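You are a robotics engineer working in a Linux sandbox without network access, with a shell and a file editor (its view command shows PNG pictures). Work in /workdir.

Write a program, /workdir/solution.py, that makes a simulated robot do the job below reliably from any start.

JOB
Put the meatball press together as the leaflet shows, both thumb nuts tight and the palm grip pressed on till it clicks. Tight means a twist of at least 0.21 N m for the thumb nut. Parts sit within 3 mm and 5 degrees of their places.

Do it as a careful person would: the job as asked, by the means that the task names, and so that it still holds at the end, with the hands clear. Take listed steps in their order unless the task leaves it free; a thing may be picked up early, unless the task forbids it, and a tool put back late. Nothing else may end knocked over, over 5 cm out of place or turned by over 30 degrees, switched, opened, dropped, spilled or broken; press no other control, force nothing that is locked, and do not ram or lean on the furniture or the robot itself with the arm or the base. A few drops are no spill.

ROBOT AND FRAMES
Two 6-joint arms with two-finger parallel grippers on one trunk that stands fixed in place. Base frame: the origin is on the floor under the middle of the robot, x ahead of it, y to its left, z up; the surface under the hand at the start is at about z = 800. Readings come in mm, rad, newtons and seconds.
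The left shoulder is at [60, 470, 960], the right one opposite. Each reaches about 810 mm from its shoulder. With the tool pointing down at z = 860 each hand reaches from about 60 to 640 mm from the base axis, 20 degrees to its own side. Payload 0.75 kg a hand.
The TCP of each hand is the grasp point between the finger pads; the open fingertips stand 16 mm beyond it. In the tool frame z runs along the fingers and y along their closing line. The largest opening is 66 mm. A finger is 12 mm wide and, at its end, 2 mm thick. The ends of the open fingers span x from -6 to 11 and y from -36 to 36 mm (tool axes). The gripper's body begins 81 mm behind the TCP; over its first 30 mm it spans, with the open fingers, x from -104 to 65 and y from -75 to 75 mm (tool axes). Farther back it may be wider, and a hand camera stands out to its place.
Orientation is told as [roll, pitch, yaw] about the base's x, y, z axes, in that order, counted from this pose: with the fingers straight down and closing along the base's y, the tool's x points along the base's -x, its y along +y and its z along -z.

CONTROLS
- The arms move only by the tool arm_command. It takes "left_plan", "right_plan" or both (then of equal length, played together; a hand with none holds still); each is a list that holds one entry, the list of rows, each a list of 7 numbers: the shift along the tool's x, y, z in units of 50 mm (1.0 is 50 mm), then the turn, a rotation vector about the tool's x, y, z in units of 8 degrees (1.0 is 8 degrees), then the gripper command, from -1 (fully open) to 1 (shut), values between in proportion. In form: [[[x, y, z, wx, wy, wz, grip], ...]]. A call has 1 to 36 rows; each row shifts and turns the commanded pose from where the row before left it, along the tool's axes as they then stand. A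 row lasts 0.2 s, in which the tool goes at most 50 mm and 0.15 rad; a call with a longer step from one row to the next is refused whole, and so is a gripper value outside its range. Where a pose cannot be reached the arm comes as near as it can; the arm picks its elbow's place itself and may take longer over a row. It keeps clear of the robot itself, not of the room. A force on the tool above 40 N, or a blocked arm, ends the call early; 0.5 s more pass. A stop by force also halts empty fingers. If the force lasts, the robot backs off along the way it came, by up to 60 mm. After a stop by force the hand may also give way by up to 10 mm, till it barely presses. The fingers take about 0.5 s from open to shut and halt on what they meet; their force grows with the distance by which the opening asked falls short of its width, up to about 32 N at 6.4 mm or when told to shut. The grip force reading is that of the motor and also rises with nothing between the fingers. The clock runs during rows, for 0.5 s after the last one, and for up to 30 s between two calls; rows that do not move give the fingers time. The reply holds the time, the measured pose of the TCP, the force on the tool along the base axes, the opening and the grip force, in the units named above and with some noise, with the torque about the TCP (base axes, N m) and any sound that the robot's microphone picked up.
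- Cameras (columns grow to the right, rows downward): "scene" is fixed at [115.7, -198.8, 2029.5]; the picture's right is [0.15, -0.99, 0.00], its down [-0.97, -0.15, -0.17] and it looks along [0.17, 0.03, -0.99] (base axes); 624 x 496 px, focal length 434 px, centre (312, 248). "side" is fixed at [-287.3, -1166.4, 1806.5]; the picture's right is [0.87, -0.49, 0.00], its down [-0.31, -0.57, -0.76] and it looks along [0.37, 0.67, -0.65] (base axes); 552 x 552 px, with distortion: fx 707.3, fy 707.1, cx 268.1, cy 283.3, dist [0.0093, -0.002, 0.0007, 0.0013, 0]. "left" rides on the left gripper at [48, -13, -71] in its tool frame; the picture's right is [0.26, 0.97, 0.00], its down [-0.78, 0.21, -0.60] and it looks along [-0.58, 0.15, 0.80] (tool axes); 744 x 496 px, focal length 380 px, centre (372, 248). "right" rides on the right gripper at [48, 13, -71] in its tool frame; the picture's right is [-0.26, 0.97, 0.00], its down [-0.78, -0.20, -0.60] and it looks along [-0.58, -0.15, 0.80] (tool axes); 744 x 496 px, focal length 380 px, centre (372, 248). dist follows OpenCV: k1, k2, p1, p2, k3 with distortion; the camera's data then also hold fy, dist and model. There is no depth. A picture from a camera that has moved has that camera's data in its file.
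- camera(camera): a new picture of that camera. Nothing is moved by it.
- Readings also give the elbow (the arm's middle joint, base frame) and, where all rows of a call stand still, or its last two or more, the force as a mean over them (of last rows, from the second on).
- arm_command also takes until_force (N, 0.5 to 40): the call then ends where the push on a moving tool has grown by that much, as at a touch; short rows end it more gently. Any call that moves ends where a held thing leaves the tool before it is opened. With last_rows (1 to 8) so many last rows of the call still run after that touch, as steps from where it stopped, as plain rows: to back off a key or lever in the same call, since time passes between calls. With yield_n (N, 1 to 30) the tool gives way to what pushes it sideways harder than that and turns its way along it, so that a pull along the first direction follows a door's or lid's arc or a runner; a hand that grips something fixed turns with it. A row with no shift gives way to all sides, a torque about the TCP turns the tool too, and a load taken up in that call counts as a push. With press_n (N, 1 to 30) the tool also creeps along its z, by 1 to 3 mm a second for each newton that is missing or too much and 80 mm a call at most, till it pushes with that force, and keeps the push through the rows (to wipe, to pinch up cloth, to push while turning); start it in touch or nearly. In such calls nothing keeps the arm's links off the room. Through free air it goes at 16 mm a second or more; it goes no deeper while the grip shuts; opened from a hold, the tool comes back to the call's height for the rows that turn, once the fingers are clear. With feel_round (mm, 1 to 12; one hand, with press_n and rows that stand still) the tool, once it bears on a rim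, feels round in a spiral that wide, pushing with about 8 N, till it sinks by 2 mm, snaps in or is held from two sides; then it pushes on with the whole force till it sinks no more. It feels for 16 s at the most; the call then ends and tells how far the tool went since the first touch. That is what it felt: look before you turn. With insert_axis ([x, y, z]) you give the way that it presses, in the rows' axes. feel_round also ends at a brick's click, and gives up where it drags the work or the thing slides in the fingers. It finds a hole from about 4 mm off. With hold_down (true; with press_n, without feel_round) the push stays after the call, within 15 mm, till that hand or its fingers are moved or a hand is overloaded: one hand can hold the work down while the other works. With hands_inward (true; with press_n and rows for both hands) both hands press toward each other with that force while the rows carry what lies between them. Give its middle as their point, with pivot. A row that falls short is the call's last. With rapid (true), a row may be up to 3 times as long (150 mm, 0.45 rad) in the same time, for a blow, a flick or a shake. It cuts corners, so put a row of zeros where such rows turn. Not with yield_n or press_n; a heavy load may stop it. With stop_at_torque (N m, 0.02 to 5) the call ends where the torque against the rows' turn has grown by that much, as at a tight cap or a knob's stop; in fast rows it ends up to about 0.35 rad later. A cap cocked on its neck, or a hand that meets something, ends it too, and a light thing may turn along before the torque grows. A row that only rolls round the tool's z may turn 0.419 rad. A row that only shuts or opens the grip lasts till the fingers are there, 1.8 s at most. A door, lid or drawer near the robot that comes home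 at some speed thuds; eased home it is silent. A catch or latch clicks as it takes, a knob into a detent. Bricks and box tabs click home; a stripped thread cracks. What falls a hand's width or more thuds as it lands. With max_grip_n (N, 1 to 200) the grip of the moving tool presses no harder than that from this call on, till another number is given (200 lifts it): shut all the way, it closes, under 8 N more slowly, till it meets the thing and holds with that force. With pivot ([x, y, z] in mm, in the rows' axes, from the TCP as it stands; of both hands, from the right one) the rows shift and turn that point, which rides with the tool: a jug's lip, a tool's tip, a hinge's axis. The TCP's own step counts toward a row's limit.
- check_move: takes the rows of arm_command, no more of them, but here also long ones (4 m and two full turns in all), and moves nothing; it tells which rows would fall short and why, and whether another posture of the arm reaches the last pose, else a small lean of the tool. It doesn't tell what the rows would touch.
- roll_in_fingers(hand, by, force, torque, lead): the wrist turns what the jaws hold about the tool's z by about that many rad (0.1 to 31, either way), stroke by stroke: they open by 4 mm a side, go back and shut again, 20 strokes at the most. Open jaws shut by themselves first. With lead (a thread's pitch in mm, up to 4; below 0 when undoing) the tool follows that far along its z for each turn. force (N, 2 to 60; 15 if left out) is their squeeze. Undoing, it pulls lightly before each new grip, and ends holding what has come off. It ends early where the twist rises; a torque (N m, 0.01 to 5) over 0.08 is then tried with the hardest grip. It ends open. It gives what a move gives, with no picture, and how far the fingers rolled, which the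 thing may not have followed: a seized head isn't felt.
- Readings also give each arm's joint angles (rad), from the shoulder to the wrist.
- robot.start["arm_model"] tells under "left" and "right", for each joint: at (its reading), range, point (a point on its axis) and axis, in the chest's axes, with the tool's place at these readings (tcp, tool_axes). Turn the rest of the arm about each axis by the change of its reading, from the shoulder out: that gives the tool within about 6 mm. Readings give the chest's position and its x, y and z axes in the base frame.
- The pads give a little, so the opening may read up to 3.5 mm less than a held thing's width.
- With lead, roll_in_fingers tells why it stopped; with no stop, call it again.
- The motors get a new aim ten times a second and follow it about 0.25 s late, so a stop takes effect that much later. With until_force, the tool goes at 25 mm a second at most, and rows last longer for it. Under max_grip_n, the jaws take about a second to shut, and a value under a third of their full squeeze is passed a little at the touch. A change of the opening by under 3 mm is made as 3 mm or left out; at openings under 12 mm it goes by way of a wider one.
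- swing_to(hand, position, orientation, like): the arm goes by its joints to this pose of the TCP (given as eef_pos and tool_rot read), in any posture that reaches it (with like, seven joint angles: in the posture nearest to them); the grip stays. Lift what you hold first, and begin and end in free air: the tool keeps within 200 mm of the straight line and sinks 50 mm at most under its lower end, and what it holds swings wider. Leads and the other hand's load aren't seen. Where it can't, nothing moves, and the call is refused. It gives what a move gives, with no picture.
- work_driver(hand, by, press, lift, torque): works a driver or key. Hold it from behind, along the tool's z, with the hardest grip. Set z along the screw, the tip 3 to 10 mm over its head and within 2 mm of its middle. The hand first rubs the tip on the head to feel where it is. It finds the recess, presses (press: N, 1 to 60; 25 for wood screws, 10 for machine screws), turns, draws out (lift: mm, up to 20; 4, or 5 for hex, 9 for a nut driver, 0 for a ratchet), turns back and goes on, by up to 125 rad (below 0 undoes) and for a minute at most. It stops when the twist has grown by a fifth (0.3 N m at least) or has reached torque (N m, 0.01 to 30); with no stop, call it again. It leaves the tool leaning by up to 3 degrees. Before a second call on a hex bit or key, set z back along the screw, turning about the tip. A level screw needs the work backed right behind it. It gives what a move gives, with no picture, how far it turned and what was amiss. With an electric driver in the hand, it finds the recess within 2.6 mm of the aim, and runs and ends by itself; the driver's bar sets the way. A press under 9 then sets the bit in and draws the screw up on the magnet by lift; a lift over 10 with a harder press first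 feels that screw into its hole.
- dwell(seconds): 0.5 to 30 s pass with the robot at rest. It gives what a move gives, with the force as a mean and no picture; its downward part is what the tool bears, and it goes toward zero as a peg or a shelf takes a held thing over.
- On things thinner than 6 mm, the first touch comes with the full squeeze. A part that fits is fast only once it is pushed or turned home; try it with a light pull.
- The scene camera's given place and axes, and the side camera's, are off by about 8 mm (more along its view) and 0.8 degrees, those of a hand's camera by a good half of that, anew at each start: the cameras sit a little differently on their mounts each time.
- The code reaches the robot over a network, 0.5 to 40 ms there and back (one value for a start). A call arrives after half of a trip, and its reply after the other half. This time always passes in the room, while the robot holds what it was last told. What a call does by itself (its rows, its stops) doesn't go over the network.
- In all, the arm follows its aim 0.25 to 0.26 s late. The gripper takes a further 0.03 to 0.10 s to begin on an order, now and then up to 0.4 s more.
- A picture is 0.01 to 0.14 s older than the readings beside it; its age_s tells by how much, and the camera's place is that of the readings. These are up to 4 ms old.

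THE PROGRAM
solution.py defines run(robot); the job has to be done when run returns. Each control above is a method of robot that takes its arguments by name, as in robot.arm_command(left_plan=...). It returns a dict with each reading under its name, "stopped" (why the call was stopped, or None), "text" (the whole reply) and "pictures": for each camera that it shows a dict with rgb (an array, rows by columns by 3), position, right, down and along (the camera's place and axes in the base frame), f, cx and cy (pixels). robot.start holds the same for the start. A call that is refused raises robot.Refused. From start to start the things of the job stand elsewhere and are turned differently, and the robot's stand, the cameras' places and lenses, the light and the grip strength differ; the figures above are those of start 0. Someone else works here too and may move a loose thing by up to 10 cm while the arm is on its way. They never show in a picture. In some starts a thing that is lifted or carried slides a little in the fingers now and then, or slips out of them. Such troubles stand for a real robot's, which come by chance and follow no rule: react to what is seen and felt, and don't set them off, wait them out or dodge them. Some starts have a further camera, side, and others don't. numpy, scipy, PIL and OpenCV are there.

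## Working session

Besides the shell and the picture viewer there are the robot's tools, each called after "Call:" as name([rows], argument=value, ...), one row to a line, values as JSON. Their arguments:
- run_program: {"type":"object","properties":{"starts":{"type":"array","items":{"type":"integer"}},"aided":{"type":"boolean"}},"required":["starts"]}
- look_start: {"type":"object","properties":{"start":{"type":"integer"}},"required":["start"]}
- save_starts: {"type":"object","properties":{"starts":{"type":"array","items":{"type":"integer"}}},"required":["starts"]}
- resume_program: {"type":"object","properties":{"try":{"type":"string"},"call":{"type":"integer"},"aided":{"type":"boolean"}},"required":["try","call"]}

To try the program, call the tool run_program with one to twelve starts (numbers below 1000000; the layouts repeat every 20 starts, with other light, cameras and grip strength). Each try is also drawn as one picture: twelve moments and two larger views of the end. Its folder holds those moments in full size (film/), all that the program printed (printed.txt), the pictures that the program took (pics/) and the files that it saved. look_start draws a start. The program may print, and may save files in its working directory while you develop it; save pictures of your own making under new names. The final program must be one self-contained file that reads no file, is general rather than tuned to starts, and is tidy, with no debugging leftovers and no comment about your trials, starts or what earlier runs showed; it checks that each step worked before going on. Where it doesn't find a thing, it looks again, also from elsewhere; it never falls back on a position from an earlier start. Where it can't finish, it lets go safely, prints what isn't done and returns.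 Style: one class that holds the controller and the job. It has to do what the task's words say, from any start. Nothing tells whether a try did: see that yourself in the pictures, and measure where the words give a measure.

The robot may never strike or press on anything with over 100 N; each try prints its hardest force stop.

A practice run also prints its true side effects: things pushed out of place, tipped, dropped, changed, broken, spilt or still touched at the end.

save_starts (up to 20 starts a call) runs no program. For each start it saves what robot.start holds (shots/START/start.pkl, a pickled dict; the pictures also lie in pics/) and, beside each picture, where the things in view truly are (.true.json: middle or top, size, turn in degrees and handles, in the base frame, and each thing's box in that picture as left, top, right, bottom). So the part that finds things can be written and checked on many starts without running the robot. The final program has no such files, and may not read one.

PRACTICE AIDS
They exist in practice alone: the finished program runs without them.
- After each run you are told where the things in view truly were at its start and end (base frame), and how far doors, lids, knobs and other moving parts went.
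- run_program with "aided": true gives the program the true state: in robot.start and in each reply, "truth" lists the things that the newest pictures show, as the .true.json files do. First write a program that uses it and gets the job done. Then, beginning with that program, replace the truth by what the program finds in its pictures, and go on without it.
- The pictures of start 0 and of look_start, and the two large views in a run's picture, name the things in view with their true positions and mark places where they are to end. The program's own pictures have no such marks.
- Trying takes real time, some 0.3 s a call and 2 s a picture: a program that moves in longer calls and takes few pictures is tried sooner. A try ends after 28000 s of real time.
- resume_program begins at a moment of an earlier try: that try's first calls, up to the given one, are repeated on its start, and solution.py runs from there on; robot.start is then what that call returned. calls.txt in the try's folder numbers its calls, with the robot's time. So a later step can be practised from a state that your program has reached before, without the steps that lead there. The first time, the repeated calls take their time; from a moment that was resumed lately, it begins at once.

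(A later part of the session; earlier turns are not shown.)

```bash
cd /workdir/dev; ls; wc -l src/*.py; cat src/00_head.py src/05_geom.py
```

```text
__pycache__
an1.py
an2.py
an3.py
an4.py
ba.py
build.py
cal1.py
cal8.py
devbot.py
exp_a.py
exp_b.py
exp_c.py
exp_cal.py
exp_fric.py
exp_n.py
exp_p.py
exp_q.py
exp_s.py
exp_servo.py
exp_servo2.py
ffit.py
fing.py
fing2.py
fz.py
grip1.py
kfit.py
kfit2.py
kin.py
leaf.py
lib.py
old
ov.py
pics.py
pr.py
press.py
prof.py
replay.py
room.py
sag.py
shapes.py
sheet.py
src
t_cal.py
t_det.py
t_f.py
t_plan.py
top.py
vis.py
z.py
   42 src/00_head.py
  101 src/05_geom.py
  182 src/07_shapes.py
  199 src/08_pictures.py
   19 src/10_class.py
  117 src/20_motion.py
  165 src/30_plan.py
   36 src/35_views.py
  211 src/40_belief.py
    3 src/99_tail.py
 1075 total
"""Assembles the meatball press with two soft arms, guided by the hands' cameras.

Lengths are in mm, angles in rad. A pose is a pair (position, axes) in the robot's base frame.
"""
from functools import partial
from itertools import product
from types import SimpleNamespace as Record

import cv2
import numpy as np
from scipy.spatial.transform import Rotation

# ---------------------------------------------------------------- the robot

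HANDS = ('left', 'right')
OTHER = {'left': 'right', 'right': 'left'}
SIDE = {'left': 1, 'right': -1}
SHOULDER = {hand: np.array([60., 470. * SIDE[hand], 960.]) for hand in HANDS}
READING_SIGN = {'left': np.array([-1., 1, 1, -1, 1, -1]), 'right': np.ones(6)}
JOINT_AXIS = (2, 1, 1, 2, 1, 2)
JOINT_LOW = np.array([-2.0, -1.5, 0.46, -2.9, 0.28, -2.92])
JOINT_HIGH = np.array([2.0, 1.15, 2.75, 2.9, 2.05, 2.92])
LINK = np.array([[0, 0, 0], [59.55, 0, 300], [0, 0, 200], [0, 0, 100], [0, 0, 104.74], [0, 0, 95]])
LINK_MASS = np.array([0, .793, .322, .415, .115, .594])
LINK_CENTRE = np.array([[0, 0, 0], [21, 0, 226], [0, 0, 106], [0, 7, 51], [-10, 0, 47], [-24, 0, 4]])
SAG = np.array([0, 1.5, 2.5, 12, 10, 10]) * 1e-3  # rad for each N m of the arm's own weight
GIVE = np.array([23, 3.8, 4.4, 100, 27, 96]) * 1e-3  # rad for each N m of a load
FRICTION = np.array([1.5, 9.5, 6.5, 1.5, 3, 2]) * 1e-3  # how far a joint's aim has to lead it
FULL_OPENING = 66.
DOWN = np.diag([-1., 1, -1])
UP = np.array([0., 0, 1])

# How an arm and its camera differ from their readings: the unknowns and their spreads. PLAY changes with the posture.
OFFSET, FLEX, PLAY, STAND, LEAN, MOUNT = slice(0, 6), slice(6, 12), slice(12, 18), slice(18, 21), slice(21, 24), slice(24, 30)
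ARM_SPREAD = np.r_[.01, .02, .02, .03, .03, .05, 1e-6, .002, .002, .008, .008, .004, .001, .001, .001, .002, .002, .002,
                   [5] * 3, [.006] * 3, [5.5] * 3, [.007] * 3]

# A finger's sections: tool z, then from and to along tool x, then its two faces beyond the half opening.
FINGER = np.array([[16, -1.5, 8.3, 0, 2], [0, -6.5, 13, 1.3, 9.5], [-20, -14, 19, 3, 18],
                   [-45, -24, 28, 5, 26], [-56, -22, 24, 6, 26], [-75, -18, 20, 7, 26]])
# The corners of its outline in the hand's own camera, likewise.
FINGER_RIDGE = np.array([[15.7, 17.5, -20], [8.2, 2.1, 16], [8.3, 0, 16], [-1.6, 0, 16], [-14.2, 3.5, -20]])

# ---------------------------------------------------------------- geometry

def turn(vector):
    """The rotation matrix of a rotation vector."""
    return Rotation.from_rotvec(vector).as_matrix()


def turn_vector(axes):
    """The rotation vector of a rotation matrix."""
    return Rotation.from_matrix(axes).as_rotvec()


def spin(axis, angle):
    """Rotation matrices about a coordinate axis."""
    angle = np.asarray(angle, float)
    i, j = (axis + 1) % 3, (axis + 2) % 3
    out = np.zeros(angle.shape + (3, 3))
    out[..., axis, axis] = 1
    out[..., i, i] = out[..., j, j] = np.cos(angle)
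    out[..., j, i] = np.sin(angle)
    out[..., i, j] = -out[..., j, i]
    return out


def apply(axes, vector):
    """Rotates vectors, each by its own matrix."""
    return (axes @ np.asarray(vector, float)[..., None])[..., 0]


def wrap(angle, period=2 * np.pi):
    return (angle + period / 2) % period - period / 2


def onto(pose, local):
    """A pose given in the axes of another pose, in the axes that this one is given in."""
    return pose[0] + apply(pose[1], local[0]), pose[1] @ local[1]


def inverse(pose):
    back = np.swapaxes(pose[1], -1, -2)
    return -apply(back, pose[0]), back


def twisted(pose, twist):
    """A pose shifted and turned about its own origin."""
    return pose[0] + twist[..., :3], turn(twist[..., 3:]) @ pose[1]


def carry(lever):
    """The matrix that gives, from the twist at one point, the twist at a point that much farther on."""
    matrix = np.eye(6)
    matrix[:3, 3:] = np.cross(lever, np.eye(3))
    return matrix


def attitude(heading, tilt, roll=0.):
    """Tool axes that point along heading, tilted up from straight down; with no roll the camera hangs below."""
    return spin(2, heading) @ spin(1, -np.asarray(tilt, float)) @ DOWN @ spin(2, roll)


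def links(angles):
    """Origins (the last is the TCP) and axes of an arm's links, counted from its shoulder."""
    origins, frames, axes = [np.zeros(angles.shape[:-1] + (3,))], [], np.eye(3)
    for i in range(6):
        axes = axes @ spin(JOINT_AXIS[i], angles[..., i])
        frames.append(axes)
        origins.append(origins[-1] + axes @ LINK[i])
    return np.stack(origins, -2), np.stack(frames, -3)


def joint_angles(position, axes):
    """The angles that bring the tool to a pose counted from the shoulder; NaN where it is out of reach."""
    wrist = position - axes[..., 2] * (LINK[4, 2] + LINK[5, 2])
    upper, fore, bend = np.hypot(LINK[1, 0], LINK[1, 2]), LINK[2, 2] + LINK[3, 2], np.arctan2(LINK[1, 0], LINK[1, 2])
    out, span = np.hypot(wrist[..., 0], wrist[..., 1]), np.linalg.norm(wrist, axis=-1)
    with np.errstate(invalid='ignore'):
        shoulder = np.arctan2(out, wrist[..., 2]) - np.arccos((upper**2 + span**2 - fore**2) / (2 * upper * span)) - bend
        elbow = np.arccos((span**2 - upper**2 - fore**2) / (2 * upper * fore)) + bend
    waist = np.arctan2(wrist[..., 1], wrist[..., 0])
    rest = np.swapaxes(spin(2, waist) @ spin(1, shoulder + elbow), -1, -2) @ axes
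    return np.stack([waist, shoulder, elbow, np.arctan2(rest[..., 1, 2], rest[..., 0, 2]),
                     np.arccos(np.clip(rest[..., 2, 2], -1, 1)), np.arctan2(rest[..., 2, 1], -rest[..., 2, 0])], -1)


def weight_torques(angles, load=0.):
    """Joint torques (N m) from the arm's own weight, and from a load (kg) at the TCP."""
    origins, frames = links(angles)
    pivots = origins[..., :6, :]
    axes = np.stack([frames[..., i, :, JOINT_AXIS[i]] for i in range(6)], -2)
    moments = (pivots + apply(frames, LINK_CENTRE)) * LINK_MASS[:, None]
    own = np.flip(np.cumsum(np.flip(moments, -2), -2), -2) - pivots * np.cumsum(LINK_MASS[::-1])[::-1, None]
    carried = (origins[..., 6:, :] - pivots) * load
    return [(np.cross(moment, UP) * axes).sum(-1) * -9.81e-3 for moment in (own, carried)]


def eased(count):
    """Fractions of a way, one a row, that start and end gently."""
    t = np.arange(1, count + 1) / count
    return .5 * t + .5 * t * t * (3 - 2 * t)
```

```bash
cd /workdir/dev; cat src/07_shapes.py src/08_pictures.py
```

```text
# ---------------------------------------------------------------- the things

# What sets an edge off from its surroundings in a picture.
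PLAIN, BLUE, RED, BRASS, WHITE, BLACK = range(6)


def block(x, y, z, look=PLAIN, edges='', hides=True):
    """A box between these limits. Its edges that count: t top, b bottom; in capitals also within the thing's outline."""
    low, high = np.array([x, y, z], float).T
    return Record(form='block', centre=(low + high) / 2, half=(high - low) / 2, look=look, edges=edges, hides=hides)


def drum(diameter, z, look=PLAIN, edges='', y=0., x=0., hides=True):
    """An upright cylinder; s among its edges stands for its sides."""
    return Record(form='drum', centre=np.array([x, y, (z[0] + z[1]) / 2]), look=look, edges=edges, hides=hides,
                  half=np.array([diameter, diameter, z[1] - z[0]]) / 2)


def bore(diameter, z, look=PLAIN, y=0., edges='T'):
    """The rim of a hole in a face that looks up (T) or down (B)."""
    return Record(form='bore', centre=np.array([0., y, z]), half=np.array([diameter, diameter, 0]) / 2, look=look,
                  edges=edges, hides=False)


def border(piece, step=4.):
    """Points round a piece at mid height, the normals of its side there, their spacing and the quarter that they are in."""
    if piece.form == 'block':
        sides = []
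        for quarter, normal in enumerate(np.array([[1., 0, 0], [0, 1, 0], [-1, 0, 0], [0, -1, 0]])):
            along = np.cross(UP, normal) * piece.half
            count = int(min(2 * np.abs(along).max() / step, 400 / step))
            points = normal * piece.half + along * np.linspace(-1, 1, 2 * count + 1)[1::2, None]
            sides.append((points, np.tile(normal, (count, 1)), np.full(count, 2 * np.abs(along).max() / count), np.full(count, quarter)))
        points, normals, spacing, quarters = map(np.concatenate, zip(*sides))
        return piece.centre + points, normals, spacing, quarters
    count = 4 * int(4 + 1.2 * piece.half[0] / step)
    normals = spin(2, (np.arange(count) + .5) * 2 * np.pi / count)[..., 0]
    return (piece.centre + normals * piece.half[0], -normals if piece.form == 'bore' else normals,
            np.full(count, 2 * np.pi * piece.half[0] / count), np.arange(count) * 4 // count)


def edge_table(shape):
    """Points on all edges of a shape that count; those of a drum's sides lie on its axis, with its radius given."""
    rows = []
    for number, piece in enumerate(shape):
        for letter in piece.edges:
            face = {'t': 1, 'b': -1, 's': 0}[letter.lower()]
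            if face:
                points, normals, spacing, groups = border(piece)
                points = points + UP * face * piece.half[2]
            else:
                count = int(2 + piece.half[2] / 1.5)
                points = piece.centre + UP * piece.half[2] * np.tile(np.linspace(-1, 1, 2 * count + 1)[1::2], 2)[:, None]
                normals, spacing, groups = 0 * points, 2 * piece.half[2] / count, np.repeat([0, 1], count)
            columns = spacing, groups + 4 * (face + 1) + 12 * number, face, piece.look, letter.isupper(), piece.form == 'bore', piece.half[0]
            rows.append((points, normals, *(np.broadcast_to(column, len(points)) for column in columns)))
    names = 'points', 'normals', 'spacing', 'group', 'face', 'look', 'inner', 'hole', 'radius'
    return Record(**dict(zip(names, map(np.concatenate, zip(*rows)))))


def kind(name, shape, mass=0., width=0., grip_at=0., tilt=45., headings=None, tip_floor=3., offset=0.):
    """A sort of thing: how it looks and how it is taken (width and height of the grip, best tilt in degrees)."""
    return Record(name=name, shape=shape, edges=edge_table(shape), mass=mass, width=width, grip_at=grip_at, tilt=tilt,
                  headings=headings, tip_floor=tip_floor, offset=offset, round=shape[0].form == 'drum',
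                  height=max(piece.centre[2] + piece.half[2] for piece in shape), radius=max(piece.half[1] for piece in shape))


POST_Y, POST_TOP, BASE_TOP = 62., 187., 20.
TABLE_Z, BOARD_FLOOR = 800., 9.
POSTS = (POST_Y, -POST_Y)
APPROACH = 50.

BOARD = kind('draining board', [block((-105, 105), (-390, 390), (0, 11.2), BLUE, 'tb', hides=False)])
BASE = kind('base', [block((-54.8, 54.8), (-84.9, 84.9), (4, BASE_TOP), RED, 'tb'), drum(64, (BASE_TOP, 26.5))]
            + [drum(8, (BASE_TOP, 183), PLAIN, 'S', y) for y in POSTS] + [drum(6, (183, POST_TOP), PLAIN, 'T', y) for y in POSTS])
CUP = kind('catch cup', [drum(54, (0, 35.7), WHITE, 'T')], .04, 54, 25, 40)
SHORT_SPACER = kind('short spacer', [drum(20, (0, 52), BLACK, 'tsb')], .02, 20, 38, 58)
CRADLE = kind('cradle plate', [block((-29, 29), (-80, 80), (0, 7.7), WHITE, 'T'), drum(54, (7.7, 15))]
              + [bore(9.6, 7.7, WHITE, y) for y in POSTS], .19, 54, 12, 40, tip_floor=8.5, headings=(-15, -10, -5, 0, 5, 10, 15))
DIE = kind('brass die', [drum(45.5, (0, 15), BRASS, 'tsb'), drum(38, (15, 27), BRASS, 'T'), bore(24, 27)], .2, 38, 21.5, 40, tip_floor=16)
RING = kind('seal ring', [drum(51.3, (0, 5.2), RED, 'tsb', hides=False), bore(40, 5.2, RED)], .005, 5.6, 3.5, 20, tip_floor=1.2, offset=22.8)
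BARREL = kind('barrel', [drum(47, (0, 58), WHITE, 'T'), bore(40, 58, WHITE)], .15, 47, 42, 45)
PLUNGER = kind('plunger', [drum(39, (0, 13.2), WHITE, 'Tsb'), drum(10.3, (13.2, 107.5), WHITE, 'ts')], .03, 10.3, 92, 55)
LONG_SPACER = kind('long spacer', [drum(20, (0, 79), WHITE, 'tsb'), bore(11, 79, WHITE)], .03, 20, 62, 55)
BRIDGE = kind('bridge bar', [block((-15, 15), (-80, 80), (0, 10), RED, 'tb'), bore(12.2, 10)]
              + [bore(9.8, 10, PLAIN, y) for y in POSTS], .13, 30, 6.5, 30, tip_floor=3, headings=(90,))
NUT = kind('thumb nut', [drum(17, (0, 5.5)), drum(29.5, (5.5, 15), BRASS, 'Tsb'), bore(7.5, 15)], .06, 29.5, 10.5, 35, tip_floor=3.5)
PALM_GRIP = kind('palm grip', [drum(23, (0, 17), BLACK, 'sb'), drum(35.5, (17, 26), BLACK, 'tsb'), drum(24, (26, 32))], .03, 35.5, 21.5, 35)

# What a loose part may rest on, in the board's axes: the table and the board's floor, rim and ribs.
GROUND = ([block((-150, 900), (-900, 900), (-50, 0)), block((-105, 105), (-390, 390), (-50, BOARD_FLOOR))]
          + [block((x - 2, x + 2), (-390, 390), (0, 11.5)) for x in (-103, 103)]
          + [block((-105, 105), (y - 2, y + 2), (0, 11.5)) for y in (-388, 388)]
          + [block((-33, 95), (y - 2, y + 2), (0, 17)) for y in (165, 245)]
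          + [block((24, 76), (y - 2, y + 2), (0, 17)) for y in (-221, -249)])
# What else the arms keep clear of: the board's pegs, the wares behind it and the leaflet.
SURROUNDINGS = (GROUND + [drum(9, (0, 25), x=-72, y=y) for y in (135, 190, 245, 300)]
                + [block((142, 900), (-900, -130), (0, 33)), block((150, 900), (260, 900), (0, 65)),
                   block((200, 900), (-900, 900), (0, 100)), block((-88, 120), (-845, -408), (0, 4))])
LEAFLET = block((0, 150), (-845, -412), (0, 318))
LEAFLET_FOOT, LEAFLET_LEAN = np.array([-86., 0, 0]), .555
UNSEEN_PARTS = block((-135, 165), (-440, 440), (0, 125))
ROBOT_STAND = [block((-300, 180), (-700, 700), (700, 835))] + [drum(150, (800, 1000), x=60, y=y) for y in (-470, 470)]


def hand_balls(hand, opening):
    """Balls (x, y, z, radius in the tool frame) that cover a gripper and its wrist."""
    balls = []
    for z in (15, 12.5, 10, 7, 3.5, -.5, -5.5, -11.5, -19, -28, -38, -48, -58, -68):
        x0, x1, y0, y1 = (np.interp(-z, -FINGER[:, 0], column) for column in FINGER.T[1:])
        radius = (y1 - y0) / 2
        for x in np.linspace(x0 + .9 * radius, x1 - .9 * radius, 4):
            balls += [(x, side * (opening / 2 + y0 + radius), z, 1.1 * radius) for side in (-1, 1)]
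    y = -13 * SIDE[hand]
    balls += [(x, along, -86.5, 15) for x in (-6, 12) for along in np.linspace(-64, 64, 11)]
    balls += [(54.5, y, -82, 16), (32, y / 2, -86, 9), (-9, 0, -108, 33), (-9, 0, -135, 35), (-8, 0, -165, 38), (-50, 0, -122, 17)]
    balls += [(x, along, z, 19) for x, z in ((-96, -108), (-76, -118)) for along in (-9, 9)]
    return np.array(balls)


def solids(sort):
    return [piece for piece in sort.shape if piece.form != 'bore']


def thing_balls(sort):
    """Balls that cover a part, in its own axes."""
    balls = []
    for piece in solids(sort):
        radius = max(piece.half.min(), 4.)
        spread = np.maximum(piece.half - radius, 0)
        grid = np.meshgrid(*(np.linspace(-s, s, int(1 + np.ceil(s / max(radius, 7)) * 2)) for s in spread))
        points = np.stack(grid, -1).reshape(-1, 3)
        if piece.form == 'drum' and spread[0]:
            points[:, :2] /= np.maximum(np.hypot(*points.T[:2]) / spread[0], 1)[:, None]
        balls += [(*point, 1.25 * radius) for point in points + piece.centre]
    return np.array(balls)


def distance_to(piece, points):
    """How far points, given in a shape's axes, are outside one of its pieces."""
    out = np.abs(points - piece.centre.astype(points.dtype))
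    if piece.form == 'drum':
        out = np.stack([np.hypot(out[..., 0], out[..., 1]), out[..., 2]], -1)
    out -= piece.half[3 - out.shape[-1]:].astype(points.dtype)
    return np.sqrt((np.maximum(out, 0)**2).sum(-1)) + np.minimum(out.max(-1), 0)


def first_hit(pieces, eye, points, grow):
    """The share of the way from eye to each point at which the pieces, grown by that much, are met; inf if never."""
    rays = points - eye
    rays[np.abs(rays) < 1e-9] = 1e-9
    first = np.full(len(points), np.inf)
    for piece in pieces:
        start, half = eye - piece.centre, piece.half + grow
        enter, leave = (-np.sign(rays) * half - start) / rays, (np.sign(rays) * half - start) / rays
        if piece.form == 'drum':
            length, towards = (rays[:, :2]**2).sum(1), -rays[:, :2] @ start[:2]
            root = np.sqrt(np.maximum(towards**2 - length * (start[:2] @ start[:2] - half[0]**2), 0))
            enter[:, 0], leave[:, 0] = (towards - root) / length, (towards + root) / length
        enter, leave = enter.max(1), leave.min(1)
        first = np.minimum(first, np.where((enter < leave) & (leave > 0), enter, np.inf))
    return first


def resting_poses(sort, places, yaw):
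    """How a part with this yaw comes to rest at each of these places, in the board's axes."""
    feet = np.vstack([(border(piece, 3.)[0] - piece.centre) * [share, 1 if piece.form == 'block' else share, 1] + piece.centre - UP * piece.half[2]
                      for piece in solids(sort) if piece.centre[2] - piece.half[2] < 6 for share in (1, .5)]) @ spin(2, yaw).T
    below = np.zeros((len(places), len(feet)))
    for piece in GROUND[1:]:
        if (np.abs(places - piece.centre[:2]) < piece.half[:2] + 1.1 * sort.radius).all(1).any():
            inside = (np.abs(places[:, None] + feet[:, :2] - piece.centre[:2]) < piece.half[:2] + .5).all(2)
            below = np.maximum(below, inside * (piece.centre[2] + piece.half[2]))
    leans = np.zeros((1, 3))
    if np.ptp(below, axis=1).any() and sort.height < 2 * sort.radius:
        leans = np.vstack([leans, np.kron(np.r_[-.48:.5:.04][:, None], np.eye(3)[:2])])
    axes = turn(leans)
    heights = np.stack([(below - feet @ rise).max(1) for rise in axes[:, 2]], 1)
    best = np.argmin(heights + np.abs(leans).sum(1) * 3, 1)
    return np.c_[places, heights[np.arange(len(places)), best]], axes[best] @ spin(2, yaw)


# ---------------------------------------------------------------- pictures

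FIT_FLOOR = np.diag([.1] * 3 + [.0005] * 3)**2  # how far a thing may seem off in any one picture


def prepare(picture):
    """A view: a picture with its camera, the gradients of its colours and a map for each look."""
    rgb = cv2.GaussianBlur(np.asarray(picture['rgb'], np.float32), (0, 0), .7)
    red, green, blue = cv2.split(rgb)
    total = red + green + blue + 30
    maps = np.stack([total / 765, np.clip((blue - red) / total / .25, 0, 1), np.clip((red - green) / total / .3, -.3, 1),
                     np.clip((green - blue) / total / .25, -.6, 1), np.minimum(red, green) / 130, -np.log(rgb.max(2) + 15) / .9])
    across, down = (cv2.Scharr(rgb, -1, *order) / 32 for order in ((1, 0), (0, 1)))
    tensor = np.dstack([(across**2).sum(2), 2 * (across * down).sum(2), (down**2).sum(2), total / 3 + 15])
    axes = Rotation.from_matrix(np.c_[picture['right'], picture['down'], picture['along']]).as_matrix()
    return Record(maps=maps, tensor=tensor, eye=(np.array(picture['position'], float), axes), focal=picture['f'],
                  middle=np.array([picture['cx'], picture['cy']]) - .5, hand=None, balls=np.zeros((0, 4)),
                  free=np.pad(np.ones(np.subtract(total.shape, 6), bool), 3))


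def project(view, points, eye=None):
    position, axes = eye or view.eye
    local = (points - position) @ axes
    return local[..., :2] / np.maximum(local[..., 2:], 1) * view.focal + view.middle


def in_view(view, point, radius):
    """Whether any of a ball can lie in a view."""
    local = (point - view.eye[0]) @ view.eye[1]
    return (np.abs(local[:2]) - view.middle / view.focal * local[2] < 1.4 * radius).all()


def nearest_pixels(view, pixels):
    """Rows and columns, kept within the picture."""
    height, width = view.free.shape
    return np.clip(pixels[..., 1] + .5, 0, height - 1).astype(np.int32), np.clip(pixels[..., 0] + .5, 0, width - 1).astype(np.int32)


def chosen(table, which):
    return Record(**{name: column[which] for name, column in vars(table).items()})


def outline(sort, view, pose):
    """The edges of a thing that face a view, in its own axes: points, tangents, outward directions, looks."""
    table, eye = sort.edges, (view.eye[0] - pose[0]) @ pose[1]
    points, outward, tangents = table.points.copy(), table.normals.copy(), np.cross(UP, table.normals)
    sight, side = eye - points, table.face == 0
    facing = sight[:, 2] * table.face > 0
    shows = facing | ((sight * outward).sum(1) > 0) & ~table.hole
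    outward[~facing] = UP * table.face[~facing, None]
    away = np.hypot(*sight[side].T[:2])
    bearing = np.arctan2(*sight[side].T[1::-1]) + (table.group[side] % 2 * 2 - 1) * np.arccos(table.radius[side] / np.maximum(away, table.radius[side]))
    outward[side], tangents[side], shows[side] = spin(2, bearing)[..., 0], UP, away > 1.3 * table.radius[side]
    points[side] += outward[side] * table.radius[side, None]
    hiding = [piece for piece in sort.shape if piece.hides]
    within = np.isfinite(first_hit(solids(sort), eye, points + outward * .6, -.1)) & ~table.hole
    shows &= (table.inner | ~within) & (first_hit(hiding, eye, points.copy(), -.3) > 1)
    look = np.where(within & (table.look != WHITE), PLAIN, table.look)
    return chosen(Record(points=points, tangents=tangents, outward=outward, look=look, group=table.group, spacing=table.spacing), shows)


def finger_outline(view, pose):
    """The edges of the fingers that their own camera sees, in the tool frame."""
    rows = []
    for side in (-1, 1):
        corners = (FINGER_RIDGE + [0, view.opening / 2, 0]) * [1, side, 1]
        for group, (first, count) in enumerate(((0, 14), (2, 8), (3, 14))):
            start, end = corners[first], corners[first + 1]
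            outward = ([1., 0, 0], [0, -side, 1.], [-1., -side, 0])[group]
            rows += [(start + share * (end - start), (end - start) / np.linalg.norm(end - start), outward, BLACK, 2 * group + (side > 0), 1.5)
                     for share in np.linspace(.12, .88, count)]
    return Record(**dict(zip(('points', 'tangents', 'outward', 'look', 'group', 'spacing'), map(np.array, zip(*rows)))))


def edges_in(view, model, pose, blockers=()):
    """A model's edges as they lie in a view, and how they move across themselves (pixels) when the model is twisted."""
    points = pose[0] + model.points @ pose[1].T
    pixels, local = project(view, points), (points - view.eye[0]) @ view.eye[1]
    along = project(view, points + model.tangents @ pose[1].T * .1) - pixels
    length = np.linalg.norm(along, axis=1) + 1e-9
    normals = along[:, ::-1] * [-1, 1] / length[:, None]
    normals *= np.copysign(1, ((project(view, points + model.outward @ pose[1].T * .1) - pixels) * normals).sum(1))[:, None]
    depth = np.maximum(local[:, 2:], 1)
    pull = np.c_[normals, -(normals * local[:, :2] / depth).sum(1)] * view.focal / depth @ view.eye[1].T
    shows = (depth[:, 0] > 20) & view.free[nearest_pixels(view, pixels)]
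    for pieces, (position, axes) in blockers:
        if shows.any():
            shows[shows] = first_hit(pieces, (view.eye[0] - position) @ axes, (points[shows] - position) @ axes, .8) > 1
    rays, towards = points - view.eye[0], view.balls[:, :3] - view.eye[0]
    share = np.clip(rays @ towards.T / (rays**2).sum(1, keepdims=True), 0, 1)
    shows &= (np.linalg.norm(share[..., None] * rays[:, None] - towards, axis=2) > view.balls[:, 3] + 1).all(1)
    return chosen(Record(points=points, pixels=pixels, normals=normals, slopes=np.c_[pull, np.cross(points - pose[0], pull)], look=model.look,
                         group=model.group, weight=np.minimum(model.spacing * length * 10 / 3, 1), scale=view.focal / depth[:, 0]), shows)


def profiles(view, edges, reach):
    """Across each edge point, every half pixel up to reach: how well an edge of the picture there suits, and its exact offset."""
    offsets = np.arange(-2 * reach - 4, 2 * reach + 5) / 2
    spots = (edges.pixels[:, None] + offsets[:, None] * edges.normals[:, None]).astype(np.float32)
    xx, xy, yy, level = np.moveaxis(cv2.remap(view.tensor, spots, None, cv2.INTER_CUBIC, borderMode=cv2.BORDER_REPLICATE), 2, 0)
    x, y = edges.normals.T[..., None]
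    across = np.maximum(x * x * xx + x * y * xy + y * y * yy, 1e-6)
    slope = np.sqrt(across)
    before, here, after = slope[:, 3:-5], slope[:, 4:-4], slope[:, 5:-3]
    clean = np.clip(1 - 3 * np.abs(xx + yy - across) / across, 0, 1)[:, 4:-4]
    strength = np.clip((here - 1.5) / level[:, 4:-4] * 12, 0, 1) * clean * (here >= before) * (here > after)
    looks = np.zeros(slope.shape, np.float32)
    for look in np.unique(edges.look):
        looks[edges.look == look] = cv2.remap(view.maps[look], spots[edges.look == look], None, cv2.INTER_LINEAR, borderMode=cv2.BORDER_REPLICATE)
    suits = np.where(edges.look[:, None] == PLAIN, .6, .3 + .7 * np.clip((looks[:, :-8] - looks[:, 8:]) * 2.5, 0, 1))
    exact = offsets[4:-4] + .25 * np.clip((before - after) / np.minimum(before - 2 * here + after, -1e-6), -1, 1)
    return strength * suits * view.free[nearest_pixels(view, spots[:, 4:-4])], exact


def best_twist(edges, suits, twist, prior, doubt, rng):
    """Searches at random, ever more narrowly, for the further twist that lays the most edges on the picture's."""
    step, reach = np.zeros(6), suits.shape[1] // 4
    rows, stiffness = np.arange(len(suits)), np.linalg.inv(prior)
    for count in (3000, 800, 500, 400):
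        tries = step + rng.standard_normal((count, 6)) @ np.linalg.cholesky(doubt).T
        tries[0] = step
        blur = max(1.6, .5 * np.sqrt(((edges.slopes @ doubt) * edges.slopes).sum(1).mean()))
        smooth = np.minimum(cv2.GaussianBlur(suits.astype(np.float32), (0, 1), blur, borderType=cv2.BORDER_CONSTANT) * blur * 2.5, 1)
        columns = np.clip(2 * (tries @ edges.slopes.T + reach) + .5, 0, 4 * reach).astype(np.int32)
        scores = smooth[rows, columns] @ edges.weight * 40 / (edges.weight.sum() + 15) - .5 * (((twist + tries) @ stiffness) * (twist + tries)).sum(1)
        best = tries[np.argsort(-scores)[:25]]
        step, doubt = best[:6].mean(0), np.cov(best.T) + .01 * doubt
    return step, doubt


def fitted_twist(edges, suits, exact, twist, prior):
    """The further twist that fits the edges best, each stretch of them allowed a small bias; its covariance; each point's support."""
    groups = np.unique(edges.group)[None] == edges.group[:, None]
    design = np.c_[edges.slopes, (np.c_[groups, np.ones(len(groups))]) * np.hypot(.25, .1 * edges.scale)[:, None]]
    stiffness = np.eye(design.shape[1])
    stiffness[:6, :6] = np.linalg.inv(prior)
    rows, solution = np.arange(len(design)), np.zeros(design.shape[1])
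    for width in np.array([2, 1.4, 1, .8])[:, None, None] * np.hypot(.9, .15 * edges.scale)[:, None]:
        liking = suits / (1 + ((exact - (design @ solution)[:, None]) / width)**2)**2
        best = liking.argmax(1)
        support = liking[rows, best] * edges.weight
        normal = (design.T * support * 4) @ design + stiffness
        solution = np.linalg.solve(normal, (design.T * support * 4) @ exact[rows, best] - stiffness[:, :6] @ twist)
    return solution[:6], np.linalg.inv(normal)[:6, :6], support


def align(views, model, pose, prior, blockers, rng):
    """Fits a model (a function that gives its edges for a view and a pose) to views, from a pose that is known up to prior."""
    twist, doubt, fits, blurs = np.zeros(6), prior, 0, []
    for attempt in range(8):
        moved = twisted(pose, twist)
        seen = [(view, edges_in(view, model(view, moved), moved, blockers)) for view in views]
        seen = [(view, edges) for view, edges in seen if edges.weight.sum() > 4]
        if not seen:
            return Record(quality=0., count=0., support=0., surprise=0., blur=0.)
        for number, (_, edges) in enumerate(seen):
            edges.group = edges.group + 1000 * number
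        edges = Record(**{name: np.concatenate([getattr(edges, name) for _, edges in seen]) for name in vars(seen[0][1])})
        blurs.append(np.sqrt(np.percentile(((edges.slopes @ doubt) * edges.slopes).sum(1), 85)))
        searching = blurs[-1] > 1.3 and attempt < 3 and not fits
        reach = int(min(3 * blurs[-1] + 3, 100)) if searching else 5
        suits, exact = map(np.concatenate, zip(*(profiles(view, part, reach) for view, part in seen)))
        if searching:
            step, doubt = best_twist(edges, suits, twist, prior, doubt, rng)
            doubt = doubt + np.outer(step, step) * .04
        else:
            step, doubt, support = fitted_twist(edges, suits, exact, twist, prior)
            fits += 1
        twist = twist + step
        if fits and (np.abs(edges.slopes @ step).max() < .6 or fits > 3):
            break
    return Record(twist=twist, spread=doubt, support=support.sum(), count=edges.weight.sum(), quality=support.sum() / edges.weight.sum(),
                  surprise=twist @ np.linalg.solve(prior, twist), blur=blurs[0], edges=edges, shares=support / edges.weight)


def best_alignment(views, model, pose, prior, blockers, rng):
    """The best of several fits where the pose is so little known that one may go astray."""
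    fits = [align(views, model, pose, prior, blockers, rng)]
    while fits[-1].blur > 3 and len(fits) < min(1 + fits[0].blur / 3, 6):
        fits.append(align(views, model, pose, prior, blockers, rng))
    return max(fits, key=lambda fit: fit.support / (fit.count + 15) - fit.surprise / 400)


def contrast(view, sort, poses, gap):
    """For poses that lie close together: the summed contrast of the right look across a thing's edges, and how many of them show."""
    centre = poses[0].mean(0), poses[1][len(poses[1]) // 2]
    distance = np.linalg.norm(centre[0] - view.eye[0])
    model = outline(sort, view, centre)
    model = chosen(model, np.flatnonzero(model.look != PLAIN))
    model = chosen(model, slice(None, None, 1 + len(model.look) // 50))
    at_centre, tangents, outward = (project(view, centre[0] + (model.points + way) @ centre[1].T) for way in (0, model.tangents, model.outward))
    normals = (tangents - at_centre)[:, ::-1] * [-1, 1]
    normals *= (np.copysign(max(1.5, gap * view.focal / distance), ((outward - at_centre) * normals).sum(1)) / (np.linalg.norm(normals, axis=1) + 1e-9))[:, None]
    pixels = project(view, poses[0][:, None] + model.points @ np.swapaxes(poses[1], 1, 2))
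    inside, outside = (view.maps[(model.look, *nearest_pixels(view, pixels + way * normals))] for way in (-1, 1))
    shows = view.free[nearest_pixels(view, pixels)] / max(len(model.look), 1)
    return (np.clip((inside - outside) * 2, -.5, 1) * shows).sum(1), shows.sum(1)
```

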